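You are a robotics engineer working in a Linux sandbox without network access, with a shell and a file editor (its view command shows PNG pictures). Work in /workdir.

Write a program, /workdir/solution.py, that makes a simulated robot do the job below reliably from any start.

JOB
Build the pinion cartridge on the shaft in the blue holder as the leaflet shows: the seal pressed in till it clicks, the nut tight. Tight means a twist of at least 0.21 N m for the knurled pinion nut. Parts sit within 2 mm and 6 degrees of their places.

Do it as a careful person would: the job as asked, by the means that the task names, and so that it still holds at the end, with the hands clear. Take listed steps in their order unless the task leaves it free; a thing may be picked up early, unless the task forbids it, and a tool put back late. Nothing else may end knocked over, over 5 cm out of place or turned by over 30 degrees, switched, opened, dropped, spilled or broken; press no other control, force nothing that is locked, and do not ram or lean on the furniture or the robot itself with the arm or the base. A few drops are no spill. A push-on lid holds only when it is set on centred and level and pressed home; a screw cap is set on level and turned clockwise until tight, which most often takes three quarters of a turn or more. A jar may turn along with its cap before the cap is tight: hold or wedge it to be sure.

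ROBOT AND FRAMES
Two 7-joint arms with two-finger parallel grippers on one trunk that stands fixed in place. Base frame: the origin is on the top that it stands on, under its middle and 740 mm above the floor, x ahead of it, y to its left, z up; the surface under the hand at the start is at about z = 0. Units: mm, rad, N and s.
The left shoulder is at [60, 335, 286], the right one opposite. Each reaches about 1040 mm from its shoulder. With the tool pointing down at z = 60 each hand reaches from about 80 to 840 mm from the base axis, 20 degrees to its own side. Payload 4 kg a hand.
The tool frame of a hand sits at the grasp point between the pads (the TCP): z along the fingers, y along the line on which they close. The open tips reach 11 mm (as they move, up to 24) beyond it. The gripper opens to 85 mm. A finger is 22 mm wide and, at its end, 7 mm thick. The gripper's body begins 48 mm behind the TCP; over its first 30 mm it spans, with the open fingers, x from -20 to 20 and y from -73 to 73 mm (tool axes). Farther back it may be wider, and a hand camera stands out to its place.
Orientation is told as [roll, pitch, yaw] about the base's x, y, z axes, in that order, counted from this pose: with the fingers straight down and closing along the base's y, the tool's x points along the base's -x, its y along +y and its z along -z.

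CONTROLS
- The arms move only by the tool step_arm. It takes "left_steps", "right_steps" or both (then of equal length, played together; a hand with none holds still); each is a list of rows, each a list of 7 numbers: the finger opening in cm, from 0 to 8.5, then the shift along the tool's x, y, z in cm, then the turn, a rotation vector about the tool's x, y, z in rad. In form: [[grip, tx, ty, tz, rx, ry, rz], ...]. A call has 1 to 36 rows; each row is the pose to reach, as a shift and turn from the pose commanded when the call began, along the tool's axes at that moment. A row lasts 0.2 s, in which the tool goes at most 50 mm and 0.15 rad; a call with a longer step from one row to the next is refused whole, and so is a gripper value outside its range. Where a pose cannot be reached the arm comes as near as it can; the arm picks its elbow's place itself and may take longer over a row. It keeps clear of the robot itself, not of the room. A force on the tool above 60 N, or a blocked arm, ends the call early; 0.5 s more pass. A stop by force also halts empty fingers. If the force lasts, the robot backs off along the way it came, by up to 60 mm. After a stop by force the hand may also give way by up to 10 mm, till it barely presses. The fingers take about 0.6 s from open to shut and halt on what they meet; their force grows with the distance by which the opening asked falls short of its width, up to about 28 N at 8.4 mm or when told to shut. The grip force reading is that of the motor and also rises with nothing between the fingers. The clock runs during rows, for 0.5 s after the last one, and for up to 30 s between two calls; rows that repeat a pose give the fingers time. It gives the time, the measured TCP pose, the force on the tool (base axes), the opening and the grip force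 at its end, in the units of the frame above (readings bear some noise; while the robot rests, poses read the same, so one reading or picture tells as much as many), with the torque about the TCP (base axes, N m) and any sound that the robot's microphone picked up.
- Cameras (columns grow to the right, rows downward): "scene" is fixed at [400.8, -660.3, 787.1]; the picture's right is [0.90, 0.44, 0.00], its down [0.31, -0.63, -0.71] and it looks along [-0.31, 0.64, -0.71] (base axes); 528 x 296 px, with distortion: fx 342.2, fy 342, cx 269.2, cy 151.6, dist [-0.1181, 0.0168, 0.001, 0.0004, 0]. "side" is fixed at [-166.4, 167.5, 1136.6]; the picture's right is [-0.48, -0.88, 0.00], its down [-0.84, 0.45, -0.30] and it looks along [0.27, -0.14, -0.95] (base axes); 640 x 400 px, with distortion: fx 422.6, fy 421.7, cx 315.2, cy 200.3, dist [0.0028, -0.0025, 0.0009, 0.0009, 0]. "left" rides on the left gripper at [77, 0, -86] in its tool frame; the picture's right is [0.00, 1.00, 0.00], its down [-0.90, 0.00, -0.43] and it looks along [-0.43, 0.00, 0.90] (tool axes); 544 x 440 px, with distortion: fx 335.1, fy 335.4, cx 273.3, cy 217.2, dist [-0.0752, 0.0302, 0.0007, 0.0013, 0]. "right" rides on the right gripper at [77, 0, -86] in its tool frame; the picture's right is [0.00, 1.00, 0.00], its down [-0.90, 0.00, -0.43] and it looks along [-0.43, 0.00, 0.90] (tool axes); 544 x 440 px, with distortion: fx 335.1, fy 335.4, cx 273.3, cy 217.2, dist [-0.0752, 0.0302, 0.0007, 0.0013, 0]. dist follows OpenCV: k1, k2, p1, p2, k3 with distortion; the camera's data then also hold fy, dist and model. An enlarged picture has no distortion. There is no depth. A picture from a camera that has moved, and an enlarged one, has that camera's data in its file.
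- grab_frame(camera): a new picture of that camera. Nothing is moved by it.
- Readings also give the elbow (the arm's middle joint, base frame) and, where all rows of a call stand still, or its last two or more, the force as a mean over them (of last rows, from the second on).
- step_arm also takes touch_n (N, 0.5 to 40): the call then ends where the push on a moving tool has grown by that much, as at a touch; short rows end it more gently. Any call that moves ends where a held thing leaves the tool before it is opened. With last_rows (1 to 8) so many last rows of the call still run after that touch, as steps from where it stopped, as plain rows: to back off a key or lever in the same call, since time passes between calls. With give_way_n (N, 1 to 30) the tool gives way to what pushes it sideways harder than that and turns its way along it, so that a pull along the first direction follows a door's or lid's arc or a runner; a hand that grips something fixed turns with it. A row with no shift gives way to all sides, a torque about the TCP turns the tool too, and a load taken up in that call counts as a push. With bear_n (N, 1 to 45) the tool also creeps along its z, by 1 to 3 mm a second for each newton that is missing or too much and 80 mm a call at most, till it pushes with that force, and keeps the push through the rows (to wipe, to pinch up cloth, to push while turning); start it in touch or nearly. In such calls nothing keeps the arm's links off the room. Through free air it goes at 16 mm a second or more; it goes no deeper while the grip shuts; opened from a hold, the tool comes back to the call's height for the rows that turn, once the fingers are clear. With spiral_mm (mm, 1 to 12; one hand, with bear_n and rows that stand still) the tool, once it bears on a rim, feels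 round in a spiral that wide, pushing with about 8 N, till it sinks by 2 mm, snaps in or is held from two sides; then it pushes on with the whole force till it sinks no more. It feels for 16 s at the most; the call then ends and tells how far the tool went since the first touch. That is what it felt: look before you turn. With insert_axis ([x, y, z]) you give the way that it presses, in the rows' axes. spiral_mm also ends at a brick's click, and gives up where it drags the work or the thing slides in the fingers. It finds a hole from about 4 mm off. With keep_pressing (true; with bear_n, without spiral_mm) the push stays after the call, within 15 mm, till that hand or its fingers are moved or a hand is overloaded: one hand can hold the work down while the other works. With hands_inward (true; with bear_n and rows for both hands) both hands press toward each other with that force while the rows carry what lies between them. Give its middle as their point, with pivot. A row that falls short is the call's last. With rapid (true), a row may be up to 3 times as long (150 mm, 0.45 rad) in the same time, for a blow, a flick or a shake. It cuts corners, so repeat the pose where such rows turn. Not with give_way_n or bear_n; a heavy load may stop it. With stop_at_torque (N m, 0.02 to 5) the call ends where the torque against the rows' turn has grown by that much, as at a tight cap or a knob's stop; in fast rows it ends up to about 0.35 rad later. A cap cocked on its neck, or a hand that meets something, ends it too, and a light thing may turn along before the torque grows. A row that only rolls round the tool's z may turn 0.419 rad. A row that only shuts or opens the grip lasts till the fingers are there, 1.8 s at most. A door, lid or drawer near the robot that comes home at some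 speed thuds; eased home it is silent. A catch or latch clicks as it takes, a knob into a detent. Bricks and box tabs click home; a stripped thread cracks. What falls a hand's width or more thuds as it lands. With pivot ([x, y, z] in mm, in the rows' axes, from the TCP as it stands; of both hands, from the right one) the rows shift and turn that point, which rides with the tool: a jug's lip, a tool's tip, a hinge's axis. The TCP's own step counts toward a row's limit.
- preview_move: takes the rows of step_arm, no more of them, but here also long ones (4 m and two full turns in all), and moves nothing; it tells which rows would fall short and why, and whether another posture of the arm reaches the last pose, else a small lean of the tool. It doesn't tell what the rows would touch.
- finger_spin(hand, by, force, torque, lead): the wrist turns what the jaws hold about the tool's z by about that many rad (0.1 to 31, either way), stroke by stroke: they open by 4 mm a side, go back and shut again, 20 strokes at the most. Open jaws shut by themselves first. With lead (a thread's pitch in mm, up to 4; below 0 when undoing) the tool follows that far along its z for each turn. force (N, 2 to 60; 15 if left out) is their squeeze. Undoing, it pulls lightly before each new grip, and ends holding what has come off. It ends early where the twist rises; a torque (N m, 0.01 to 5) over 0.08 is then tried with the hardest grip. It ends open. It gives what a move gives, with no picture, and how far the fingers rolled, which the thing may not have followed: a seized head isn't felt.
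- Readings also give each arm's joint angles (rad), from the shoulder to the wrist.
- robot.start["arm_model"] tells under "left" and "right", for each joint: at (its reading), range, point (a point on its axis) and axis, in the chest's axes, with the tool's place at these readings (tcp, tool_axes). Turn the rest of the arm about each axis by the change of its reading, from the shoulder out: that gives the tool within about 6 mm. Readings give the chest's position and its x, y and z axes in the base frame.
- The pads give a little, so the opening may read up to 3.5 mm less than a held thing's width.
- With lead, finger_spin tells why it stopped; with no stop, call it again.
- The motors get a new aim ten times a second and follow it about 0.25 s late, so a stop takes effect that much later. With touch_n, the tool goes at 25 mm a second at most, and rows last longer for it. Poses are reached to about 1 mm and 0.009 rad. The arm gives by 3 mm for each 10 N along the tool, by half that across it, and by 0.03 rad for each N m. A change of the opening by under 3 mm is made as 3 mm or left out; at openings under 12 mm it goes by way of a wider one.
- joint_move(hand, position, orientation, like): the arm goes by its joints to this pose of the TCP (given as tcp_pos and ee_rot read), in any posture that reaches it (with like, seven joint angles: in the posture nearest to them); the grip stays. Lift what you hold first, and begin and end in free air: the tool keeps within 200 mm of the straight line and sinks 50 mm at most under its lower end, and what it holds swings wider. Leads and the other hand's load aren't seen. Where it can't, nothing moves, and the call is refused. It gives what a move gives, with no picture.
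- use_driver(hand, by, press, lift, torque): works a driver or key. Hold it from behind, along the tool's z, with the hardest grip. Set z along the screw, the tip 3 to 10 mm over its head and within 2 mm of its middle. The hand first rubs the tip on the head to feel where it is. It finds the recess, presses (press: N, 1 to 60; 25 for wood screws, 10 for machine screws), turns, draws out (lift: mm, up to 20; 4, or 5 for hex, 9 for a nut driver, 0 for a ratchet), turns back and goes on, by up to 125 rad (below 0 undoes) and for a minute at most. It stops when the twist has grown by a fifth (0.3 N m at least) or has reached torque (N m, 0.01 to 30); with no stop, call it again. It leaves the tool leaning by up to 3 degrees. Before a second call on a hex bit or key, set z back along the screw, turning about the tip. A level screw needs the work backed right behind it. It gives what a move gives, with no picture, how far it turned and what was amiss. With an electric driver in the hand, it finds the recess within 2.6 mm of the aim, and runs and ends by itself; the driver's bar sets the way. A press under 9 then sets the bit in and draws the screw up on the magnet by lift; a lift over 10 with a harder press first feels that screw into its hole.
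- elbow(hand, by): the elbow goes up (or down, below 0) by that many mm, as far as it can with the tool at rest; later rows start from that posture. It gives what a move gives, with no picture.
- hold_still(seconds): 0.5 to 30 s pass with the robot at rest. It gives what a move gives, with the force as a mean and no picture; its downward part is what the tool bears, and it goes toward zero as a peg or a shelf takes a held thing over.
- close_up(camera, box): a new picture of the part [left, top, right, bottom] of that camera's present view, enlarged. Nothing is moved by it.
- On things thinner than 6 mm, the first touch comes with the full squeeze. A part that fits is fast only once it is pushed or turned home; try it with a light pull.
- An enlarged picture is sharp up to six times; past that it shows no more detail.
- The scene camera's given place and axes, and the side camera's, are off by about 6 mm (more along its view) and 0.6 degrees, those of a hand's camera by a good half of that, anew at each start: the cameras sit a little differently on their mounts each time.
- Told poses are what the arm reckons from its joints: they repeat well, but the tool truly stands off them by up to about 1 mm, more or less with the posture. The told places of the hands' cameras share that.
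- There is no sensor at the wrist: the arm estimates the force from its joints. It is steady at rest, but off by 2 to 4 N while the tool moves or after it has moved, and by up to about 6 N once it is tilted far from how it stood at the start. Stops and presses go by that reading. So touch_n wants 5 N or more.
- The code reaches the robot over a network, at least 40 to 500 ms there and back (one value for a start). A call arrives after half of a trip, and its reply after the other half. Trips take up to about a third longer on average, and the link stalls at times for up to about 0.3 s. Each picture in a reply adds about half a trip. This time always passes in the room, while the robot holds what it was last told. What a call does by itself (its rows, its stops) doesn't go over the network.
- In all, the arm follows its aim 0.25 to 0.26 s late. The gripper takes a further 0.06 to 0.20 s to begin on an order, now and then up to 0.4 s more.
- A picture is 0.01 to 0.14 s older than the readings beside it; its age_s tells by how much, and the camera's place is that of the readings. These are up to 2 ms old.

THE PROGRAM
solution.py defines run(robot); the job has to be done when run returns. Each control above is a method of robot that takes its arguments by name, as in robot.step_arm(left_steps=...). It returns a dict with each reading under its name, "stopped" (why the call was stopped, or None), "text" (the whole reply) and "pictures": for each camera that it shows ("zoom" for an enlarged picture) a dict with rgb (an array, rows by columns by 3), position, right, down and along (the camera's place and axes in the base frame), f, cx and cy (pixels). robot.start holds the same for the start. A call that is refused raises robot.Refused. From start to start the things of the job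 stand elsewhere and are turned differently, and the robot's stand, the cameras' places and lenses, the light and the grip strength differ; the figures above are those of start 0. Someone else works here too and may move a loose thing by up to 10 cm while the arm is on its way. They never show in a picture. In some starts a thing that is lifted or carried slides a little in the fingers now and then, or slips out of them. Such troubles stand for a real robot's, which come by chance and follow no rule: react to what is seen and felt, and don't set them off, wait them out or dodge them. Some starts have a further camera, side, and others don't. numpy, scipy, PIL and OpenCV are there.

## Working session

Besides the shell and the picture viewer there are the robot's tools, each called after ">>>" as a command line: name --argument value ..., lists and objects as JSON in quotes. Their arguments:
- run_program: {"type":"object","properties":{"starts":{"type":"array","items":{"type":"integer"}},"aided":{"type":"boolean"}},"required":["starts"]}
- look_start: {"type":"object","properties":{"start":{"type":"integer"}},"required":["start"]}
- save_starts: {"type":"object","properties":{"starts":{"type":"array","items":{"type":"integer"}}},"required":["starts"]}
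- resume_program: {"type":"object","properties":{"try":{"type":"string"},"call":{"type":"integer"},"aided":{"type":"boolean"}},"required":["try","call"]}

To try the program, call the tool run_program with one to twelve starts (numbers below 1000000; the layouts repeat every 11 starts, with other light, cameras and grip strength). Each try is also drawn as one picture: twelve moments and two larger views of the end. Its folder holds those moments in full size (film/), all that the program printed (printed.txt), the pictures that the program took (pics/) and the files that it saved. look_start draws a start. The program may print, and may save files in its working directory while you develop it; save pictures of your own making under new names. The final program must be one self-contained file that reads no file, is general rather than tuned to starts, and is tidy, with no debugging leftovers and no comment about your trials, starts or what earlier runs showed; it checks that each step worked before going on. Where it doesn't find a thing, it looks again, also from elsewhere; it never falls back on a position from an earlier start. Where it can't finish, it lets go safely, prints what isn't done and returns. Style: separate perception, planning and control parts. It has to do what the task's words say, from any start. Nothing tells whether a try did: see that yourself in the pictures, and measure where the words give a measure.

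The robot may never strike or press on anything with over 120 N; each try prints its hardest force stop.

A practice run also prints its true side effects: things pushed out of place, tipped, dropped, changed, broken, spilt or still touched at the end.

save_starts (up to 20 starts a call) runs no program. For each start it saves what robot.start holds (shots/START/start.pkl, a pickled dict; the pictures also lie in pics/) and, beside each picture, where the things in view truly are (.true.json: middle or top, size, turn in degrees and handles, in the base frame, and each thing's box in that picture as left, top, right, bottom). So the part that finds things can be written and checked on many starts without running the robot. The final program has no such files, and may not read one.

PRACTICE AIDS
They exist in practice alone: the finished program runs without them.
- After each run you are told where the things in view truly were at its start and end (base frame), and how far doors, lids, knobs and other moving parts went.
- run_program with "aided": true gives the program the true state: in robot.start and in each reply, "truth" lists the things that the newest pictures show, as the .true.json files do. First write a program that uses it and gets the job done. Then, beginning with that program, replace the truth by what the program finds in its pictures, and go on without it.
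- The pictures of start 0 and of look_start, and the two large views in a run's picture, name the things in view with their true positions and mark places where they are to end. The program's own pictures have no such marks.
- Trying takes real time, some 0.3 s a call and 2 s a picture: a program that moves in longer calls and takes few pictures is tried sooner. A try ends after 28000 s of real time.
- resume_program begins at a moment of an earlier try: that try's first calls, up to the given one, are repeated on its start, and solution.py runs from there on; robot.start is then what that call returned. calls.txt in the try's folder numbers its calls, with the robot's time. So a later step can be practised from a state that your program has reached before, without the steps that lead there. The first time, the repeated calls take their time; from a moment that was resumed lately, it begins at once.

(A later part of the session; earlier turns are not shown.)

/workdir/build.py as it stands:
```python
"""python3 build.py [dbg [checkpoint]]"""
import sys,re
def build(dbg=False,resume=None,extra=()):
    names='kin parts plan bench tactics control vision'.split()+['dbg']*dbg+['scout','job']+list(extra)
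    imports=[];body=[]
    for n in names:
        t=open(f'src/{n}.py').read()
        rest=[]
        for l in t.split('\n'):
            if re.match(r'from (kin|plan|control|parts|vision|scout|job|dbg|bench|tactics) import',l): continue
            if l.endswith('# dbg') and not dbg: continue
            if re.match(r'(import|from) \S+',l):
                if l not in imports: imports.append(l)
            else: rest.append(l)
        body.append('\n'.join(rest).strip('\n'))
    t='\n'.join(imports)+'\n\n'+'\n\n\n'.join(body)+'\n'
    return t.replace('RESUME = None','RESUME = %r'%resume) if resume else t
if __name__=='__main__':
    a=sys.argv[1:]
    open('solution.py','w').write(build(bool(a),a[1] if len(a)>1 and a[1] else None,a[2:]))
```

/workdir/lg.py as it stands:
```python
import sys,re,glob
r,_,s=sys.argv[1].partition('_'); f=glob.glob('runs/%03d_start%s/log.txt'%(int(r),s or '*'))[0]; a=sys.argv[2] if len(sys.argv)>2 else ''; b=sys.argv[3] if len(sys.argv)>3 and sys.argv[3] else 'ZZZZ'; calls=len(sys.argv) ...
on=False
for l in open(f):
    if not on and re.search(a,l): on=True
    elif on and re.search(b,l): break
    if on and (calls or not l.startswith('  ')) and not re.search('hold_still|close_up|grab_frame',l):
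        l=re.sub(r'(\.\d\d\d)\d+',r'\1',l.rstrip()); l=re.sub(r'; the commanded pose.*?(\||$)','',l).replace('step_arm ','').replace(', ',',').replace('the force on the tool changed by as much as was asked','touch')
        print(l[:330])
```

>>> resume_program --try "037_start123" --call 380 --aided true

```text
start 123: the program ran to its end; ended at 629 s after 63 calls; force stops 0; side effects: none; picture: runs/038_start123/film.png
truly, at the start (base frame, mm): brass depth shim middle [223.0, -292.0, 16.0], turned 81.0 degrees; large bearing cone middle [250.0, -22.0, 8.0], turned 69.0 degrees; large bearing cup middle [138.0, -144.0, 7.0], turned 74.0 degrees; black spacer sleeve middle [52.0, -219.0, 11.0], turned 116.0 degrees; red bearing cage middle [-5.0, -131.0, 30.0], turned 99.0 degrees; small bearing cup middle [113.0, 74.0, 6.0], turned 93.0 degrees; small bearing cone middle [163.0, 234.0, 8.0], turned 112.0 degrees; black oil slinger middle [233.0, -230.0, 16.0], turned 81.0 degrees; splined drive flange middle [-16.0, 129.0, 13.0], turned 100.0 degrees; pinion washer middle [241.0, -173.0, 17.0], turned 81.0 degrees; green oil seal middle [222.0, 143.0, 6.0], turned 98.0 degrees; knurled pinion nut middle [315.0, 121.0, 8.0], turned 66.0 degrees
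truly, at the end (base frame, mm): red bearing cage middle [120.0, -21.0, 74.0], turned 89.0 degrees; small bearing cone middle [120.0, -20.0, 85.0], turned 33.0 degrees; black oil slinger middle [144.0, -222.0, 1.0], turned 71.0 degrees; splined drive flange middle [-16.0, 129.0, 13.0], turned 100.0 degrees; pinion washer middle [241.0, -174.0, 17.0], turned 42.0 degrees; green oil seal middle [222.0, 143.0, 6.0], turned 98.0 degrees; knurled pinion nut middle [315.0, 121.0, 8.0], turned 66.0 degrees; shim board middle [233.0, -231.0, 8.0], turned 81.0 degrees; pinion shaft middle [120.0, -20.0, 70.0], turned 90.0 degrees; pinion leaflet middle [-196.0, 39.0, 133.0], turned 83.0 degrees
```

```bash
cd /workdir && python3 lg.py 38 '' '' c | grep -v 'joint_move' | cut -c1-170 | head -90
```

```text
   263 left  t 543.0 [200.3,-120.2,194.5] [-0.002,0.524,-0.153] F [0.3,0.6,0.9] w 44.9 0.1
pick left -0.349 0.0 0.075 [1.28,0.67,-0.0,1.75,0.0,0.73,2.21]
    truth 266 [[195.0,-119.0,2.0],50.0,0,[0.0,3.0]]
loose [195.67,-119.65,-0.37] 0.99 [0.990,0.990]
   267 left  t 548.2 [195.6,-119.8,38.9] [0.0,0.0,-0.347] F [-0.7,-0.6,0.7] w 44.9 0.1
   268 left {'touch_n': 6.0} t 549.6 [195.2,-119.0,22.2] [0.0,0.0,-0.347] F [-0.4,-1.8,1.2] w 44.9 0.1
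    truth 270 [[195.0,-119.0,2.0],50.0,0,[0.0,3.0]]
loose [195.56,-119.47,0.01] 0.991 [0.990,0.990]
   271 left  t 552.5 [196.0,-120.4,23.7] [-0.002,0.0,-0.347] F [0.9,-0.5,2.9] w 29.7 34.3
   272 left  t 554.4 [195.2,-119.9,36.8] [-0.002,0.0,-0.347] F [0.6,-0.9,-0.1] w 29.7 33.6
   273 left  t 556.4 [195.3,-119.6,71.8] [-0.002,0.0,-0.347] F [1.3,0.1,-1.4] w 29.7 33.6
   275 left  t 559.6 [241.6,-174.0,56.9] [-0.002,-0.002,-0.333] F [1.0,-0.9,2.1] w 29.7 33.3
   276 left {'touch_n': 6.0} t 561.9 [241.9,-174.6,38.5] [-0.004,-0.002,-0.333] F [0.3,-0.9,5.5] w 29.7 34.1
   277 left  t 563.5 [241.8,-174.5,38.5] [-0.002,-0.002,-0.333] F [0.2,-2.2,0.1] w 44.6 0.0
   278 left  t 564.5 [241.8,-174.3,87.1] [-0.002,-0.002,-0.333] F [0.8,-0.2,-1.0] w 44.6 0.0
pick left 0.194 0.524 0.547 [0.95,0.91,0.0,1.31,-0.51,1.2,2.25]
    truth 281 [[241.0,-174.0,17.0],51.0,0,[15.0,18.0]]
loose [241.13,-174.35,14.29] 0.996 [1.0,1.0]
   282 left  t 570.5 [246.1,-173.2,54.1] [-0.002,0.525,0.19] F [-1.1,-0.7,0.5] w 44.6 0.1
   283 left {'touch_n': 6.0} t 572.1 [246.1,-173.4,34.8] [-0.003,0.525,0.19] F [0.7,-1.4,0.9] w 44.6 0.2
    truth 285 [[241.0,-174.0,17.0],51.0,0,[15.0,18.0]]
loose [240.99,-174.05,14.75] 0.997 [1.0,1.0]
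   286 left  t 574.8 [246.2,-173.4,34.9] [-0.003,0.525,0.19] F [0.7,-1.4,0.9] w 29.0 33.9
   287 left  t 576.8 [246.1,-173.3,50.1] [-0.003,0.525,0.19] F [-0.6,-0.7,-3.1] w 29.0 33.6
   288 left  t 578.8 [246.5,-173.1,87.6] [-0.003,0.525,0.19] F [0.6,0.2,-1.4] w 29.0 33.8
    truth 289 [[241.0,-174.0,70.0],51.0,1,[68.0,71.0]]
OK [[241.0,-174.0,70.0],1,[68.0,71.0]]
   290 left  t 582.9 [246.3,-172.9,195.3] [-0.003,0.525,0.19] F [0.4,-0.7,-2.2] w 29.0 34.2
   292 left  t 586.0 [245.6,-173.5,54.1] [-0.005,0.524,0.021] F [0.1,-1.5,2.0] w 29.0 33.8
   293 left {'touch_n': 6.0} t 588.4 [246.4,-174.0,35.0] [-0.003,0.526,0.021] F [-1.1,-0.3,3.6] w 29.0 34.2
   294 left  t 589.5 [246.2,-173.9,33.8] [-0.003,0.526,0.021] F [-0.3,-0.4,0.1] w 44.6 0.0
   295 left  t 590.5 [246.2,-174.0,87.6] [-0.005,0.523,0.021] F [0.4,0.3,0.6] w 44.6 0.1
   296 left  t 592.1 [246.4,-173.9,195.6] [-0.005,0.523,0.021] F [-0.3,-0.3,-0.8] w 44.6 0.1
    truth 297 [[241.0,-174.0,17.0],42.0,0,[15.0,18.0]]
TRUTH [[241.0,-174.0,17.0],0,[15.0,18.0]]
   298 left  t 594.2 [246.2,-174.1,195.1] [-0.003,0.525,0.021] F [-0.4,-0.4,-0.9] w 56.4 0.1
pick left -0.349 0.0 1.324 [1.41,0.82,-0.0,1.41,0.0,0.91,2.08]
    truth 301 [[145.0,-219.0,1.0],70.0,0,[0.0,2.0]]
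loose [144.91,-219.08,0.37] 0.925 [0.899,0.949]
   302 left  t 599.1 [145.1,-219.0,35.4] [0.0,0.002,-0.349] F [1.0,-2.0,1.5] w 56.4 0.0
   303 left {'touch_n': 6.0} t 600.5 [145.2,-219.1,20.8] [0.0,0.0,-0.349] F [1.2,0.7,0.7] w 56.4 0.1
    truth 305 [[145.0,-219.0,1.0],70.0,0,[0.0,2.0]]
loose [145.56,-219.06,-0.5] 0.959 [0.939,0.980]
   306 left  t 603.2 [145.6,-220.5,25.3] [-0.003,-0.002,-0.349] F [1.6,0.1,6.5] w 24.4 0.3
TROUBLE the fingers closed to 24 mm,which is not its width
   307 left  t 605.4 [145.5,-218.5,190.7] [-0.002,0.0,-0.349] F [1.0,-1.0,-0.5] w 24.4 0.1
   308 left  t 607.4 [145.3,-218.7,190.4] [0.0,0.0,-0.349] F [1.1,-1.0,-0.2] w 85.1 0.1
    truth 312 [[145.0,-222.0,1.0],71.0,0,[0.0,2.0]]
survey left [130.77,-253.96,373.08] None
    truth 313 [[145.0,-222.0,1.0],71.0,0,[0.0,2.0]]
recognise [143.81,-224.07,15.0] oil slinger 0.814 [0.850,0.980] 2.388
   314 left  t 617.0 [185.9,-235.6,274.0] [0.002,0.182,0.267] F [0.3,-0.3,-0.1] w 56.4 0.1
pick left -0.349 0.0 1.552 [1.42,0.83,-0.0,1.4,0.0,0.91,2.07]
    truth 318 [[145.0,-222.0,1.0],71.0,0,[0.0,2.0]]
loose [144.42,-221.55,0.38] 0.946 [0.920,0.970]
   319 left  t 622.9 [144.3,-222.2,36.3] [-0.002,0.002,-0.351] F [1.7,-1.5,0.4] w 56.4 0.0
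   320 left {'touch_n': 6.0} t 624.4 [144.3,-221.6,20.4] [0.0,0.002,-0.351] F [0.3,0.1,0.7] w 56.4 0.1
    truth 322 [[145.0,-222.0,1.0],71.0,0,[0.0,2.0]]
loose [144.86,-221.39,-0.62] 0.957 [0.939,0.980]
   323 left  t 627.1 [145.2,-223.0,25.5] [-0.002,0.0,-0.349] F [0.5,-1.1,7.8] w 24.4 0.1
TROUBLE the fingers closed to 24 mm,which is not its width
   324 left  t 629.3 [144.7,-220.8,190.6] [-0.002,0.002,-0.351] F [-0.1,-0.8,-1.2] w 24.4 0.1
    truth 325 [[144.0,-222.0,1.0],71.0,0,[0.0,2.0]]
TRUTH [[144.0,-222.0,1.0],0,[0.0,2.0]]
```

```bash
cd /workdir && python3 build.py dbg && python3 fake3.py 2 | tail -2
```

```text
The cartridge is built.
L 2 routes 33 failed 0 cpu 2 joint moves 61 rad 35 top 659
```

>>> run_program --starts '[132,133,134,135,136,137,138,139,140,141,142,143]' --aided true

```text
start 132: the program ran to its end; ended at 1042 s after 478 calls; force stops 0; side effects: none; picture: runs/039_start132/film.png
truly, at the start (base frame, mm): brass depth shim middle [57.0, 237.0, 16.0], turned -101.0 degrees; large bearing cone middle [201.0, 56.0, 8.0], turned -56.0 degrees; large bearing cup middle [142.0, 145.0, 7.0], turned -68.0 degrees; black spacer sleeve middle [163.0, 240.0, 11.0], turned -126.0 degrees; red bearing cage middle [319.0, 92.0, 30.0], turned -87.0 degrees; small bearing cup middle [164.0, -121.0, 6.0], turned -93.0 degrees; small bearing cone middle [151.0, -262.0, 8.0], turned -102.0 degrees; black oil slinger middle [45.0, 176.0, 16.0], turned -101.0 degrees; splined drive flange middle [255.0, -227.0, 13.0], turned -62.0 degrees; pinion washer middle [33.0, 119.0, 17.0], turned -101.0 degrees; green oil seal middle [90.0, -81.0, 6.0], turned -75.0 degrees; knurled pinion nut middle [158.0, -329.0, 8.0],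 turned -62.0 degrees; pinion leaflet middle [514.0, -67.0, 133.0], turned -84.0 degrees; pinion shaft middle [180.0, -30.0, 70.0], turned -90.0 degrees; white tray middle [305.0, 585.0, 13.0], turned -90.0 degrees; shim board middle [45.0, 176.0, 8.0], turned -101.0 degrees
truly, at the end (base frame, mm): brass depth shim middle [180.0, -30.0, 39.0], turned -110.0 degrees; large bearing cone middle [180.0, -30.0, 47.0], turned -58.0 degrees; large bearing cup middle [180.0, -30.0, 49.0], turned -87.0 degrees; black spacer sleeve middle [180.0, -30.0, 66.0], turned 155.0 degrees; red bearing cage middle [180.0, -30.0, 74.0], turned -100.0 degrees; small bearing cup middle [180.0, -30.0, 83.0], turned -152.0 degrees; small bearing cone middle [180.0, -30.0, 85.0], turned -115.0 degrees; black oil slinger middle [180.0, -30.0, 93.0], turned -143.0 degrees; splined drive flange middle [180.0, -30.0, 106.0], turned -41.0 degrees; pinion washer middle [180.0, -30.0, 120.0], turned -107.0 degrees; green oil seal middle [180.0, -30.0, 101.0], turned -84.0 degrees; knurled pinion nut middle [180.0, -30.0, 129.0], turned 81.0 degrees; pinion shaft middle [180.0, -30.0, 70.0], turned -97.0 degrees; shim board middle [45.0, 176.0, 8.0], turned -101.0 degrees; pinion leaflet middle [514.0, -67.0, 133.0], turned -84.0 degrees; white tray middle [305.0, 585.0, 13.0], turned -90.0 degrees
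Trying to fit the large bearing cone: the large bearing cone slipped out of the fingers.
The cartridge is built.

start 133: the program ran to its end; ended at 703 s after 256 calls; force stops 0; side effects: none; picture: runs/039_start133/film.png
truly, at the start (base frame, mm): brass depth shim middle [33.0, -110.0, 16.0], turned -75.0 degrees; large bearing cone middle [146.0, -348.0, 8.0], turned -88.0 degrees; large bearing cup middle [232.0, -185.0, 7.0], turned -84.0 degrees; black spacer sleeve middle [232.0, -91.0, 11.0], turned -122.0 degrees; red bearing cage middle [251.0, -283.0, 30.0], turned -67.0 degrees; small bearing cup middle [211.0, -522.0, 6.0], turned -83.0 degrees; small bearing cone middle [124.0, -670.0, 8.0], turned -90.0 degrees; black oil slinger middle [49.0, -170.0, 16.0], turned -75.0 degrees; splined drive flange middle [265.0, -608.0, 13.0], turned -117.0 degrees; pinion washer middle [64.0, -226.0, 17.0], turned -75.0 degrees; green oil seal middle [57.0, -519.0, 6.0], turned -118.0 degrees; knurled pinion nut middle [4.0, -652.0, 8.0], turned -91.0 degrees; pinion leaflet middle [506.0, -463.0, 133.0], turned -83.0 degrees; pinion shaft middle [180.0, -430.0, 70.0], turned -90.0 degrees
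truly, at the end (base frame, mm): brass depth shim middle [180.0, -430.0, 39.0], turned -11.0 degrees; large bearing cone middle [146.0, -348.0, 8.0], turned -88.0 degrees; large bearing cup middle [232.0, -185.0, 7.0], turned -84.0 degrees; black spacer sleeve middle [232.0, -91.0, 11.0], turned -122.0 degrees; red bearing cage middle [251.0, -283.0, 30.0], turned -67.0 degrees; small bearing cup middle [211.0, -522.0, 6.0], turned -83.0 degrees; small bearing cone middle [124.0, -670.0, 8.0], turned -90.0 degrees; black oil slinger middle [49.0, -170.0, 16.0], turned -75.0 degrees; splined drive flange middle [265.0, -608.0, 13.0], turned -117.0 degrees; pinion washer middle [64.0, -226.0, 17.0], turned -75.0 degrees; green oil seal middle [57.0, -519.0, 6.0], turned -118.0 degrees; knurled pinion nut middle [4.0, -652.0, 8.0], turned -91.0 degrees; pinion shaft middle [180.0, -430.0, 70.0], turned -90.0 degrees; shim board middle [49.0, -170.0, 8.0], turned -75.0 degrees; pinion leaflet middle [506.0, -463.0, 133.0], turned -83.0 degrees
Trying to fit the large bearing cone: no arm can get there.
Trying to fit the large bearing cone: the left hand did not get to its aim: None.
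Trying to fit the large bearing cone: no arm can get there.
Trying to fit the large bearing cone: no arm can get there.
Trying to fit the large bearing cone: no arm can get there.
Trying to fit the large bearing cone: the left hand did not get to its aim: None.
Trying to fit the large bearing cone: no arm can get there.
Trying to fit the large bearing cone: no arm can get there.
Not done: fit the large bearing cone, fit the large bearing cup, fit the spacer sleeve, fit the bearing cage, fit the small bearing cup, fit the small bearing cone, fit the oil slinger, fit the oil seal, press the seal in, fit the drive flange, fit the washer, fit the nut, tighten the nut.

start 134: the program ran to its end; ended at 1120 s after 555 calls; force stops 0; side effects: none; picture: runs/039_start134/film.png
truly, at the start (base frame, mm): brass depth shim middle [223.0, -292.0, 16.0], turned 81.0 degrees; large bearing cone middle [250.0, -22.0, 8.0], turned 69.0 degrees; large bearing cup middle [138.0, -144.0, 7.0], turned 74.0 degrees; black spacer sleeve middle [52.0, -219.0, 11.0], turned 116.0 degrees; red bearing cage middle [-5.0, -131.0, 30.0], turned 99.0 degrees; small bearing cup middle [113.0, 74.0, 6.0], turned 93.0 degrees; small bearing cone middle [163.0, 234.0, 8.0], turned 112.0 degrees; black oil slinger middle [233.0, -230.0, 16.0], turned 81.0 degrees; splined drive flange middle [-16.0, 129.0, 13.0], turned 100.0 degrees; pinion washer middle [241.0, -173.0, 17.0], turned 81.0 degrees; green oil seal middle [222.0, 143.0, 6.0], turned 98.0 degrees; knurled pinion nut middle [315.0, 121.0, 8.0], turned 66.0 degrees; shim board middle [233.0, -230.0, 8.0], turned 81.0 degrees; pinion shaft middle [120.0, -20.0, 70.0], turned 90.0 degrees
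truly, at the end (base frame, mm): brass depth shim middle [120.0, -20.0, 39.0], turned 34.0 degrees; large bearing cone middle [120.0, -20.0, 47.0], turned 71.0 degrees; large bearing cup middle [120.0, -20.0, 49.0], turned 56.0 degrees; black spacer sleeve middle [120.0, -20.0, 66.0], turned 102.0 degrees; red bearing cage middle [120.0, -20.0, 73.0], turned 82.0 degrees; small bearing cup middle [120.0, -20.0, 83.0], turned 83.0 degrees; small bearing cone middle [120.0, -20.0, 85.0], turned 36.0 degrees; black oil slinger middle [120.0, -20.0, 93.0], turned 46.0 degrees; splined drive flange middle [120.0, -20.0, 106.0], turned 80.0 degrees; pinion washer middle [120.0, -20.0, 120.0], turned 44.0 degrees; green oil seal middle [120.0, -20.0, 101.0], turned 65.0 degrees; knurled pinion nut middle [120.0, -20.0, 129.0], turned -170.0 degrees; pinion shaft middle [120.0, -20.0, 70.0], turned 84.0 degrees; shim board middle [233.0, -230.0, 8.0], turned 81.0 degrees; pinion leaflet middle [-196.0, 39.0, 133.0], turned 83.0 degrees; bolt bin middle [450.0, 705.0, 420.0], turned 0.0 degrees
Trying to find the holder and the parts: not everything was found.
Trying to fit the large bearing cone: it is no longer where it was.
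The cartridge is built.

start 135: the program ran to its end; ended at 976 s after 482 calls; force stops 0; side effects: none; picture: runs/039_start135/film.png
truly, at the start (base frame, mm): brass depth shim middle [315.0, -193.0, 16.0], turned 83.0 degrees; large bearing cone middle [323.0, 5.0, 8.0], turned 78.0 degrees; large bearing cup middle [90.0, -76.0, 7.0], turned 118.0 degrees; black spacer sleeve middle [147.0, -293.0, 11.0], turned 117.0 degrees; red bearing cage middle [101.0, -188.0, 30.0], turned 96.0 degrees; small bearing cup middle [202.0, 110.0, 6.0], turned 106.0 degrees; small bearing cone middle [124.0, 195.0, 8.0], turned 96.0 degrees; black oil slinger middle [323.0, -131.0, 16.0], turned 83.0 degrees; splined drive flange middle [9.0, 193.0, 13.0], turned 113.0 degrees; pinion washer middle [330.0, -74.0, 17.0], turned 83.0 degrees; green oil seal middle [285.0, 208.0, 6.0], turned 95.0 degrees; knurled pinion nut middle [283.0, 274.0, 8.0], turned 104.0 degrees; pinion shaft middle [170.0, 30.0, 70.0], turned 90.0 degrees; shim board middle [323.0, -131.0, 8.0], turned 83.0 degrees
truly, at the end (base frame, mm): brass depth shim middle [170.0, 30.0, 39.0], turned 117.0 degrees; large bearing cone middle [171.0, 30.0, 47.0], turned 56.0 degrees; large bearing cup middle [170.0, 30.0, 49.0], turned 115.0 degrees; black spacer sleeve middle [170.0, 30.0, 66.0], turned 69.0 degrees; red bearing cage middle [170.0, 30.0, 74.0], turned 83.0 degrees; small bearing cup middle [171.0, 30.0, 83.0], turned 127.0 degrees; small bearing cone middle [171.0, 30.0, 85.0], turned 82.0 degrees; black oil slinger middle [170.0, 30.0, 93.0], turned 47.0 degrees; splined drive flange middle [170.0, 30.0, 106.0], turned 81.0 degrees; pinion washer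 middle [170.0, 30.0, 120.0], turned 114.0 degrees; green oil seal middle [170.0, 30.0, 101.0], turned 91.0 degrees; knurled pinion nut middle [170.0, 30.0, 129.0], turned -138.0 degrees; pinion shaft middle [170.0, 30.0, 70.0], turned 85.0 degrees; shim board middle [323.0, -131.0, 8.0], turned 83.0 degrees; pinion leaflet middle [-159.0, -25.0, 133.0], turned 89.0 degrees
The cartridge is built.

start 136: the program ran to its end; ended at 343 s after 212 calls; force stops 0; side effects: none; picture: runs/039_start136/film.png
truly, at the start (base frame, mm): brass depth shim middle [57.0, -105.0, 16.0], turned -88.0 degrees; large bearing cone middle [140.0, -233.0, 8.0], turned -102.0 degrees; large bearing cup middle [246.0, -100.0, 7.0], turned -108.0 degrees; black spacer sleeve middle [271.0, 12.0, 11.0], turned -52.0 degrees; red bearing cage middle [242.0, -213.0, 30.0], turned -89.0 degrees; small bearing cup middle [246.0, -426.0, 6.0], turned -59.0 degrees; small bearing cone middle [140.0, -547.0, 8.0], turned -82.0 degrees; black oil slinger middle [59.0, -167.0, 16.0], turned -88.0 degrees; splined drive flange middle [228.0, -523.0, 13.0], turned -82.0 degrees; pinion washer middle [61.0, -225.0, 17.0], turned -88.0 degrees; green oil seal middle [62.0, -436.0, 6.0], turned -59.0 degrees; knurled pinion nut middle [11.0, -598.0, 8.0], turned -126.0 degrees; pinion leaflet middle [458.0, -408.0, 133.0], turned -77.0 degrees; pinion shaft middle [180.0, -330.0, 70.0], turned -90.0 degrees
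truly, at the end (base frame, mm): brass depth shim middle [180.0, -330.0, 39.0], turned -42.0 degrees; large bearing cone middle [151.0, -181.0, 8.0], turned -89.0 degrees; large bearing cup middle [246.0, -100.0, 7.0], turned -108.0 degrees; black spacer sleeve middle [271.0, 12.0, 11.0], turned -52.0 degrees; red bearing cage middle [242.0, -213.0, 30.0], turned -89.0 degrees; small bearing cup middle [246.0, -426.0, 6.0], turned -59.0 degrees; small bearing cone middle [140.0, -547.0, 8.0], turned -82.0 degrees; black oil slinger middle [59.0, -167.0, 16.0], turned -88.0 degrees; splined drive flange middle [228.0, -523.0, 13.0], turned -82.0 degrees; pinion washer middle [61.0, -225.0, 17.0], turned -88.0 degrees; green oil seal middle [62.0, -436.0, 6.0], turned -59.0 degrees; knurled pinion nut middle [11.0, -598.0, 8.0], turned -126.0 degrees; pinion shaft middle [180.0, -330.0, 70.0], turned -90.0 degrees; shim board middle [59.0, -167.0, 8.0], turned -88.0 degrees; pinion leaflet middle [458.0, -408.0, 133.0], turned -77.0 degrees
Trying to fit the large bearing cone: the large bearing cone slipped out of the fingers.
Trying to fit the large bearing cone: the large bearing cone slipped out of the fingers.
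Trying to fit the large bearing cone: the large bearing cone slipped out of the fingers.
Trying to fit the large bearing cone: the large bearing cone slipped out of the fingers.
Trying to fit the large bearing cone: it is no longer where it was.
Trying to fit the large bearing cone: the large bearing cone slipped out of the fingers.
Trying to fit the large bearing cone: the large bearing cone slipped out of the fingers.
Trying to fit the large bearing cone: the large bearing cone slipped out of the fingers.
Not done: fit the large bearing cone, fit the large bearing cup, fit the spacer sleeve, fit the bearing cage, fit the small bearing cup, fit the small bearing cone, fit the oil slinger, fit the oil seal, press the seal in, fit the drive flange, fit the washer, fit the nut, tighten the nut.

start 137: the program ran to its end; ended at 482 s after 275 calls; force stops 0; side effects: none; picture: runs/039_start137/film.png
truly, at the start (base frame, mm): brass depth shim middle [246.0, -166.0, 16.0], turned 101.0 degrees; large bearing cone middle [261.0, 38.0, 8.0], turned 51.0 degrees; large bearing cup middle [21.0, -220.0, 7.0], turned 99.0 degrees; black spacer sleeve middle [185.0, -234.0, 11.0], turned 84.0 degrees; red bearing cage middle [-6.0, -107.0, 30.0], turned 86.0 degrees; small bearing cup middle [164.0, 153.0, 6.0], turned 103.0 degrees; small bearing cone middle [170.0, 279.0, 8.0], turned 115.0 degrees; black oil slinger middle [234.0, -106.0, 16.0], turned 101.0 degrees; splined drive flange middle [47.0, 208.0, 13.0], turned 121.0 degrees; pinion washer middle [224.0, -49.0, 17.0], turned 101.0 degrees; green oil seal middle [270.0, 138.0, 6.0], turned 110.0 degrees; knurled pinion nut middle [263.0, 318.0, 8.0], turned 83.0 degrees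; shim board middle [234.0, -106.0, 8.0], turned 101.0 degrees; pinion shaft middle [120.0, 30.0, 70.0], turned 90.0 degrees
truly, at the end (base frame, mm): brass depth shim middle [120.0, 30.0, 39.0], turned 124.0 degrees; large bearing cone middle [307.0, -24.0, 8.0], turned 44.0 degrees; large bearing cup middle [21.0, -220.0, 7.0], turned 99.0 degrees; black spacer sleeve middle [185.0, -234.0, 11.0], turned 84.0 degrees; red bearing cage middle [-6.0, -107.0, 30.0], turned 86.0 degrees; small bearing cup middle [164.0, 153.0, 6.0], turned 103.0 degrees; small bearing cone middle [170.0, 279.0, 8.0], turned 115.0 degrees; black oil slinger middle [234.0, -106.0, 16.0], turned 101.0 degrees; splined drive flange middle [47.0, 208.0, 13.0], turned 121.0 degrees; pinion washer middle [224.0, -49.0, 17.0], turned 101.0 degrees; green oil seal middle [270.0, 138.0, 6.0], turned 110.0 degrees; knurled pinion nut middle [263.0, 318.0, 8.0], turned 83.0 degrees; shim board middle [234.0, -106.0, 8.0], turned 101.0 degrees; pinion shaft middle [120.0, 30.0, 70.0], turned 90.0 degrees
Trying to fit the brass shim: the shaft's tip did not show clearly.
Trying to fit the brass shim: the shaft's tip did not show clearly.
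Trying to fit the large bearing cone: the large bearing cone slipped out of the fingers.
Trying to fit the large bearing cone: it is no longer where it was.
Trying to fit the large bearing cone: the large bearing cone slipped out of the fingers.
Trying to fit the large bearing cone: the large bearing cone slipped out of the fingers.
Trying to fit the large bearing cone: the large bearing cone slipped out of the fingers.
Trying to fit the large bearing cone: the large bearing cone slipped out of the fingers.
Trying to fit the large bearing cone: the large bearing cone slipped out of the fingers.
Trying to fit the large bearing cone: the large bearing cone slipped out of the fingers.
Not done: fit the large bearing cone, fit the large bearing cup, fit the spacer sleeve, fit the bearing cage, fit the small bearing cup, fit the small bearing cone, fit the oil slinger, fit the oil seal, press the seal in, fit the drive flange, fit the washer, fit the nut, tighten the nut.

start 138: the program ran to its end; ended at 907 s after 461 calls; force stops 0; side effects: none; picture: runs/039_start138/film.png
truly, at the start (base frame, mm): brass depth shim middle [274.0, -258.0, 16.0], turned 82.0 degrees; large bearing cone middle [175.0, -83.0, 8.0], turned 83.0 degrees; large bearing cup middle [193.0, -181.0, 7.0], turned 99.0 degrees; black spacer sleeve middle [12.0, -257.0, 11.0], turned 80.0 degrees; red bearing cage middle [58.0, -151.0, 30.0], turned 73.0 degrees; small bearing cup middle [236.0, 33.0, 6.0], turned 104.0 degrees; small bearing cone middle [165.0, 270.0, 8.0], turned 104.0 degrees; black oil slinger middle [283.0, -196.0, 16.0], turned 82.0 degrees; splined drive flange middle [75.0, 185.0, 13.0], turned 90.0 degrees; pinion washer middle [291.0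, -139.0, 17.0], turned 82.0 degrees; green oil seal middle [188.0, 194.0, 6.0], turned 86.0 degrees; knurled pinion nut middle [152.0, 333.0, 8.0], turned 86.0 degrees; shim board middle [283.0, -196.0, 8.0], turned 82.0 degrees
truly, at the end (base frame, mm): brass depth shim middle [120.0, 30.0, 39.0], turned 48.0 degrees; large bearing cone middle [120.0, 30.0, 47.0], turned 74.0 degrees; large bearing cup middle [121.0, 30.0, 49.0], turned 69.0 degrees; black spacer sleeve middle [120.0, 30.0, 66.0], turned 26.0 degrees; red bearing cage middle [120.0, 30.0, 74.0], turned 80.0 degrees; small bearing cup middle [120.0, 30.0, 83.0], turned 75.0 degrees; small bearing cone middle [120.0, 30.0, 85.0], turned 144.0 degrees; black oil slinger middle [120.0, 30.0, 93.0], turned 30.0 degrees; splined drive flange middle [120.0, 30.0, 106.0], turned 138.0 degrees; pinion washer middle [120.0, 30.0, 120.0], turned 102.0 degrees; green oil seal middle [120.0, 30.0, 101.0], turned 96.0 degrees; knurled pinion nut middle [120.0, 30.0, 129.0], turned -33.0 degrees; pinion shaft middle [120.0, 30.0, 70.0], turned 82.0 degrees; shim board middle [283.0, -196.0, 8.0], turned 82.0 degrees; pinion leaflet middle [-209.0, -33.0, 133.0], turned 96.0 degrees
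The cartridge is built.

start 139: the program ran to its end; ended at 1097 s after 631 calls; force stops 0; side effects: none; picture: runs/039_start139/film.png
truly, at the start (base frame, mm): brass depth shim middle [341.0, -322.0, 16.0], turned 87.0 degrees; large bearing cone middle [269.0, -73.0, 8.0], turned 72.0 degrees; large bearing cup middle [169.0, -187.0, 7.0], turned 71.0 degrees; black spacer sleeve middle [198.0, -349.0, 11.0], turned 126.0 degrees; red bearing cage middle [56.0, -189.0, 30.0], turned 70.0 degrees; small bearing cup middle [154.0, 67.0, 6.0], turned 63.0 degrees; small bearing cone middle [75.0, 228.0, 8.0], turned 95.0 degrees; black oil slinger middle [345.0, -260.0, 16.0], turned 87.0 degrees; splined drive flange middle [40.0, 129.0, 13.0], turned 77.0 degrees; pinion washer middle [349.0, -202.0, 17.0], turned 87.0 degrees; green oil seal middle [273.0, 104.0, 6.0], turned 109.0 degrees; knurled pinion nut middle [198.0, 291.0, 8.0], turned 92.0 degrees; shim board middle [345.0, -260.0, 8.0], turned 87.0 degrees; pinion shaft middle [170.0, -20.0, 70.0], turned 90.0 degrees
truly, at the end (base frame, mm): brass depth shim middle [170.0, -20.0, 39.0], turned 124.0 degrees; large bearing cone middle [170.0, -20.0, 47.0], turned 64.0 degrees; large bearing cup middle [170.0, -20.0, 49.0], turned 79.0 degrees; black spacer sleeve middle [170.0, -19.0, 66.0], turned 106.0 degrees; red bearing cage middle [169.0, -20.0, 74.0], turned 89.0 degrees; small bearing cup middle [170.0, -20.0, 84.0], turned 21.0 degrees; small bearing cone middle [170.0, -20.0, 85.0], turned 99.0 degrees; black oil slinger middle [170.0, -19.0, 93.0], turned 127.0 degrees; splined drive flange middle [169.0, -20.0, 107.0], turned 90.0 degrees; pinion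 washer middle [170.0, -20.0, 121.0], turned 101.0 degrees; green oil seal middle [169.0, -20.0, 102.0], turned 88.0 degrees; knurled pinion nut middle [193.0, 209.0, 16.0], turned 71.0 degrees; pinion shaft middle [170.0, -20.0, 70.0], turned 90.0 degrees; shim board middle [345.0, -260.0, 8.0], turned 87.0 degrees; pinion leaflet middle [-174.0, -31.0, 133.0], turned 92.0 degrees
Trying to fit the nut: the nut slipped out of the fingers.
Trying to fit the nut: it was not found.
Trying to fit the nut: it was not found.
Trying to fit the nut: it was not found.
Trying to fit the nut: no arm can get there.
Trying to fit the nut: no arm can get there.
Trying to fit the nut: no arm can get there.
Trying to fit the nut: no arm can get there.
Not done: fit the nut, tighten the nut.

start 140: the program ran to its end; ended at 1193 s after 824 calls; force stops 0; side effects: none; picture: runs/039_start140/film.png
truly, at the start (base frame, mm): brass depth shim middle [294.0, -203.0, 16.0], turned 86.0 degrees; large bearing cone middle [284.0, 15.0, 8.0], turned 93.0 degrees; large bearing cup middle [185.0, -135.0, 7.0], turned 78.0 degrees; black spacer sleeve middle [277.0, -264.0, 11.0], turned 100.0 degrees; red bearing cage middle [20.0, -148.0, 30.0], turned 107.0 degrees; small bearing cup middle [113.0, 160.0, 6.0], turned 115.0 degrees; small bearing cone middle [181.0, 285.0, 8.0], turned 121.0 degrees; black oil slinger middle [298.0, -142.0, 16.0], turned 86.0 degrees; splined drive flange middle [14.0, 99.0, 13.0], turned 56.0 degrees; pinion washer middle [302.0, -84.0, 17.0], turned 86.0 degrees; green oil seal middle [231.0, 89.0, 6.0], turned 88.0 degrees; knurled pinion nut middle [315.0, 205.0, 8.0], turned 98.0 degrees; shim board middle [298.0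, -142.0, 8.0], turned 86.0 degrees
truly, at the end (base frame, mm): brass depth shim middle [120.0, 30.0, 39.0], turned 55.0 degrees; large bearing cone middle [120.0, 30.0, 47.0], turned 72.0 degrees; large bearing cup middle [120.0, 30.0, 49.0], turned 72.0 degrees; black spacer sleeve middle [120.0, 30.0, 66.0], turned 55.0 degrees; red bearing cage middle [120.0, 30.0, 74.0], turned 90.0 degrees; small bearing cup middle [120.0, 30.0, 84.0], turned 153.0 degrees; small bearing cone middle [120.0, 30.0, 85.0], turned 148.0 degrees; black oil slinger middle [120.0, 30.0, 93.0], turned 96.0 degrees; splined drive flange middle [120.0, 30.0, 107.0], turned 30.0 degrees; pinion washer middle [120.0, 30.0, 121.0], turned 110.0 degrees; green oil seal middle [120.0, 30.0, 102.0], turned 106.0 degrees; knurled pinion nut middle [120.0, 30.0, 130.0], turned -153.0 degrees; pinion shaft middle [120.0, 30.0, 70.0], turned 90.0 degrees; shim board middle [298.0, -142.0, 8.0], turned 86.0 degrees; pinion leaflet middle [-204.0, 22.0, 133.0], turned 94.0 degrees
Trying to fit the nut: the nut slipped out of the fingers.
Trying to fit the nut: it is not on the shaft.
Trying to fit the nut: it is not on the shaft.
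Trying to fit the nut: it is not on the shaft.
Trying to fit the nut: it is not on the shaft.
Trying to fit the nut: it is not on the shaft.
Trying to fit the nut: it is not on the shaft.
Trying to fit the nut: it is not on the shaft.
Not done: fit the nut, tighten the nut.

start 141: the program ran to its end; ended at 1132 s after 530 calls; force stops 0; side effects: none; picture: runs/039_start141/film.png
truly, at the start (base frame, mm): brass depth shim middle [266.0, -231.0, 16.0], turned 76.0 degrees; large bearing cone middle [169.0, -152.0, 8.0], turned 120.0 degrees; large bearing cup middle [31.0, -109.0, 7.0], turned 89.0 degrees; black spacer sleeve middle [170.0, -234.0, 11.0], turned 68.0 degrees; red bearing cage middle [26.0, -227.0, 30.0], turned 92.0 degrees; small bearing cup middle [235.0, 0.0, 6.0], turned 102.0 degrees; small bearing cone middle [55.0, 201.0, 8.0], turned 99.0 degrees; black oil slinger middle [281.0, -171.0, 16.0], turned 76.0 degrees; splined drive flange middle [13.0, 117.0, 13.0], turned 118.0 degrees; pinion washer middle [294.0, -114.0, 17.0], turned 76.0 degrees; green oil seal middle [254.0, 167.0, 6.0], turned 104.0 degrees; knurled pinion nut middle [175.0, 161.0, 8.0], turned 93.0 degrees
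truly, at the end (base frame, mm): brass depth shim middle [120.0, -20.0, 39.0], turned 34.0 degrees; large bearing cone middle [120.0, -20.0, 47.0], turned 109.0 degrees; large bearing cup middle [120.0, -20.0, 49.0], turned 82.0 degrees; black spacer sleeve middle [120.0, -20.0, 66.0], turned 31.0 degrees; red bearing cage middle [120.0, -20.0, 74.0], turned 24.0 degrees; small bearing cup middle [120.0, -20.0, 83.0], turned 87.0 degrees; small bearing cone middle [120.0, -20.0, 85.0], turned -176.0 degrees; black oil slinger middle [120.0, -20.0, 93.0], turned 33.0 degrees; splined drive flange middle [120.0, -20.0, 106.0], turned 81.0 degrees; pinion washer middle [121.0, -19.0, 120.0], turned 81.0 degrees; green oil seal middle [120.0, -20.0, 101.0], turned 117.0 degrees; knurled pinion nut middle [120.0, -20.0, 129.0], turned -69.0 degrees; pinion shaft middle [120.0, -20.0, 70.0], turned 85.0 degrees; shim board middle [281.0, -171.0, 8.0], turned 76.0 degrees; pinion leaflet middle [-179.0, -46.0, 133.0], turned 89.0 degrees
Trying to fit the bearing cage: it is no longer where it was.
Trying to fit the small bearing cone: it could not be centred on the shaft.
Trying to fit the drive flange: the drive flange slipped out of the fingers.
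The cartridge is built.

start 142: the program ran to its end; ended at 1113 s after 599 calls; force stops 0; side effects: none; picture: runs/039_start142/film.png
truly, at the start (base frame, mm): brass depth shim middle [319.0, -270.0, 16.0], turned 73.0 degrees; large bearing cone middle [190.0, -173.0, 8.0], turned 84.0 degrees; large bearing cup middle [225.0, -259.0, 7.0], turned 89.0 degrees; black spacer sleeve middle [316.0, -349.0, 11.0], turned 84.0 degrees; red bearing cage middle [43.0, -132.0, 30.0], turned 74.0 degrees; small bearing cup middle [171.0, 142.0, 6.0], turned 92.0 degrees; small bearing cone middle [85.0, 226.0, 8.0], turned 60.0 degrees; black oil slinger middle [336.0, -211.0, 16.0], turned 73.0 degrees; splined drive flange middle [21.0, 126.0, 13.0], turned 103.0 degrees; pinion washer middle [353.0, -155.0, 17.0], turned 73.0 degrees; green oil seal middle [341.0, 76.0, 6.0], turned 108.0 degrees; knurled pinion nut middle [271.0, 236.0, 8.0], turned 65.0 degrees; shim board middle [336.0, -211.0, 8.0], turned 73.0 degrees; pinion shaft middle [170.0, -20.0, 70.0], turned 90.0 degrees
truly, at the end (base frame, mm): brass depth shim middle [170.0, -21.0, 39.0], turned 63.0 degrees; large bearing cone middle [171.0, -20.0, 47.0], turned 77.0 degrees; large bearing cup middle [170.0, -20.0, 49.0], turned 125.0 degrees; black spacer sleeve middle [170.0, -20.0, 66.0], turned 142.0 degrees; red bearing cage middle [170.0, -20.0, 74.0], turned 81.0 degrees; small bearing cup middle [170.0, -20.0, 83.0], turned 86.0 degrees; small bearing cone middle [170.0, -20.0, 85.0], turned 54.0 degrees; black oil slinger middle [170.0, -20.0, 93.0], turned 85.0 degrees; splined drive flange middle [170.0, -20.0, 106.0], turned 80.0 degrees; pinion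 washer middle [170.0, -21.0, 120.0], turned 74.0 degrees; green oil seal middle [170.0, -20.0, 101.0], turned 110.0 degrees; knurled pinion nut middle [170.0, -20.0, 129.0], turned -79.0 degrees; pinion shaft middle [170.0, -20.0, 70.0], turned 84.0 degrees; shim board middle [336.0, -211.0, 8.0], turned 73.0 degrees; pinion leaflet middle [-170.0, -41.0, 133.0], turned 86.0 degrees; bolt bin middle [500.0, 705.0, 420.0], turned 0.0 degrees
Trying to find the holder and the parts: not everything was found.
Trying to fit the brass shim: the shaft's tip did not show clearly.
Trying to fit the brass shim: the shaft's tip did not show clearly.
Trying to fit the brass shim: the shaft's tip did not show clearly.
Trying to fit the large bearing cup: the large bearing cup slipped out of the fingers.
The cartridge is built.

start 143: the program ran to its end; ended at 1128 s after 529 calls; force stops 0; side effects: none; picture: runs/039_start143/film.png
truly, at the start (base frame, mm): brass depth shim middle [57.0, 237.0, 16.0], turned -101.0 degrees; large bearing cone middle [201.0, 56.0, 8.0], turned -56.0 degrees; large bearing cup middle [142.0, 145.0, 7.0], turned -68.0 degrees; black spacer sleeve middle [163.0, 240.0, 11.0], turned -126.0 degrees; red bearing cage middle [319.0, 92.0, 30.0], turned -87.0 degrees; small bearing cup middle [164.0, -121.0, 6.0], turned -93.0 degrees; small bearing cone middle [151.0, -262.0, 8.0], turned -102.0 degrees; black oil slinger middle [45.0, 176.0, 16.0], turned -101.0 degrees; splined drive flange middle [255.0, -227.0, 13.0], turned -62.0 degrees; pinion washer middle [33.0, 119.0, 17.0], turned -101.0 degrees; green oil seal middle [90.0, -81.0, 6.0], turned -75.0 degrees; knurled pinion nut middle [158.0, -329.0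, 8.0], turned -62.0 degrees; pinion leaflet middle [514.0, -67.0, 133.0], turned -84.0 degrees; pinion shaft middle [180.0, -30.0, 70.0], turned -90.0 degrees; white tray middle [305.0, 585.0, 13.0], turned -90.0 degrees
truly, at the end (base frame, mm): brass depth shim middle [180.0, -31.0, 39.0], turned -110.0 degrees; large bearing cone middle [180.0, -30.0, 47.0], turned -57.0 degrees; large bearing cup middle [179.0, -30.0, 49.0], turned -67.0 degrees; black spacer sleeve middle [180.0, -30.0, 66.0], turned -116.0 degrees; red bearing cage middle [180.0, -30.0, 74.0], turned -40.0 degrees; small bearing cup middle [180.0, -30.0, 83.0], turned -73.0 degrees; small bearing cone middle [180.0, -30.0, 85.0], turned -139.0 degrees; black oil slinger middle [180.0, -30.0, 93.0], turned -119.0 degrees; splined drive flange middle [180.0, -30.0, 106.0], turned -42.0 degrees; pinion washer middle [180.0, -30.0, 120.0], turned -106.0 degrees; green oil seal middle [180.0, -30.0, 101.0], turned -85.0 degrees; knurled pinion nut middle [180.0, -30.0, 129.0], turned 79.0 degrees; pinion shaft middle [180.0, -30.0, 70.0], turned -98.0 degrees; shim board middle [45.0, 176.0, 8.0], turned -101.0 degrees; pinion leaflet middle [514.0, -67.0, 133.0], turned -84.0 degrees
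Trying to fit the small bearing cone: it is no longer where it was.
The cartridge is built.
```

```bash
cd /workdir && for s in 132 134 135 136 137 138 139 140 141 142 143 133; do echo == $s; python3 lg.py 39_$s 'DONE fit the brass' 'DONE fit the large bearing cone' c 2>/dev/null | awk '/^pick/{printf "\n%s %s lean %s:",$2,$3,$4; g=0} /^loose/{g++; if(g==2) printf " z%s",$2; next} g==2&&/ w /{n=split($0,a," w "); split(a[2],b," "); printf " %s/%s",b[1],b[2]; if(++c>4){g=3;c=0}} /TROUBLE/{printf " T"; c=0; g=0}'; echo; done 2>&1 | cut -c1-170
```

```text
== 132

right -1.222 lean 0.035: z[201.57,56.22,0.24] 42.7/40.9 41.5/40.7 41.5/41.1 25.2/0.0 T
right 1.92 lean 0.035: z[200.92,58.78,0.12] 42.5/40.5 42.5/40.7 42.5/40.6 42.5/41.1 42.5/41.2
== 134

left -0.524 lean 0.035: T
left -0.349 lean 0.035: z[317.84,-37.39,0.15] 43.3/37.8 43.3/37.5 43.3/37.7 43.3/37.8 43.3/37.2
== 135

left -1.571 lean 0.035: z[322.76,4.94,0.55] 42.9/35.7 42.2/34.7 42.2/35.2 41.9/34.7 41.9/34.9
== 136

left 2.443 lean 0.035: z[140.72,-232.35,0.35] 41.6/36.0 24.8/0.2 T
left 2.443 lean 0.035: z[141.01,-233.66,0.27] 42.8/36.3 24.8/0.0 T
left 2.443 lean 0.035: z[140.85,-235.89,0.23] 42.4/35.7 24.8/0.0 T
left 2.443 lean 0.035: z[140.99,-238.15,0.09] 42.4/36.1 24.8/0.1 T
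left -2.094 lean -0.105: z[147.44,-240.38,1.42] T
left 2.443 lean 0.035: z[152.51,-172.0,0.22] 43.2/35.4 24.8/0.2 T
left 2.443 lean 0.035: z[152.58,-177.38,0.08] 42.4/35.8 24.8/0.2 T
left 2.618 lean 0.035: z[151.61,-178.07,0.07] 43.2/35.9 24.8/0.2 T
== 137

left -0.175 lean 0.035: z[261.21,37.8,0.74] 41.6/36.9 24.8/0.0 T
left 1.047 lean 0.035: z[257.88,41.67,0.0] T
left 0.175 lean 0.035: z[306.26,-12.41,0.87] 42.4/37.1 24.8/0.1 T
left 0.175 lean 0.035: z[306.96,-15.03,0.77] 42.8/37.1 24.8/0.0 T
left -0.175 lean 0.035: z[306.98,-19.0,0.84] 41.6/36.7 25.2/0.9 T
left 0.175 lean 0.035: z[306.82,-18.13,0.8] 42.4/37.0 24.8/0.1 T
left 0.175 lean 0.035: z[306.87,-20.44,0.8] 42.4/36.7 24.8/0.0 T
left 0.349 lean 0.035: z[307.34,-22.12,0.78] 43.6/36.2 25.2/0.1 T
== 138

left -0.524 lean 0.035: z[174.7,-83.78,0.16] 43.2/33.0 43.2/33.1 43.2/33.0 43.2/33.0 43.2/32.5
== 139

left -2.443 lean 0.035: z[269.12,-73.25,0.52] 42.9/35.8 42.9/35.7 42.9/35.6 42.9/36.1 42.9/35.2
== 140

left -0.175 lean 0.035: z[283.58,14.85,0.51] 42.8/33.5 42.8/33.3 42.8/33.7 42.8/33.6 42.8/34.0
== 141

left -0.698 lean 0.035: z[169.18,-152.89,-0.63] 43.3/29.8 43.3/30.0 43.3/30.3 43.3/30.4 43.3/29.8
== 142

left 2.618 lean 0.035: z[190.68,-173.63,0.92] 43.5/26.2 43.5/27.0 43.5/27.0 43.5/26.9 43.5/26.8
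== 143

right -1.222 lean 0.035: z[201.31,56.1,-0.29] 43.3/30.3 43.3/30.3 43.3/31.3 43.3/30.6 43.3/30.6
== 133
 T
left -2.618 lean -0.349: T T T T
left 0.698 lean 0.524: T T T
```

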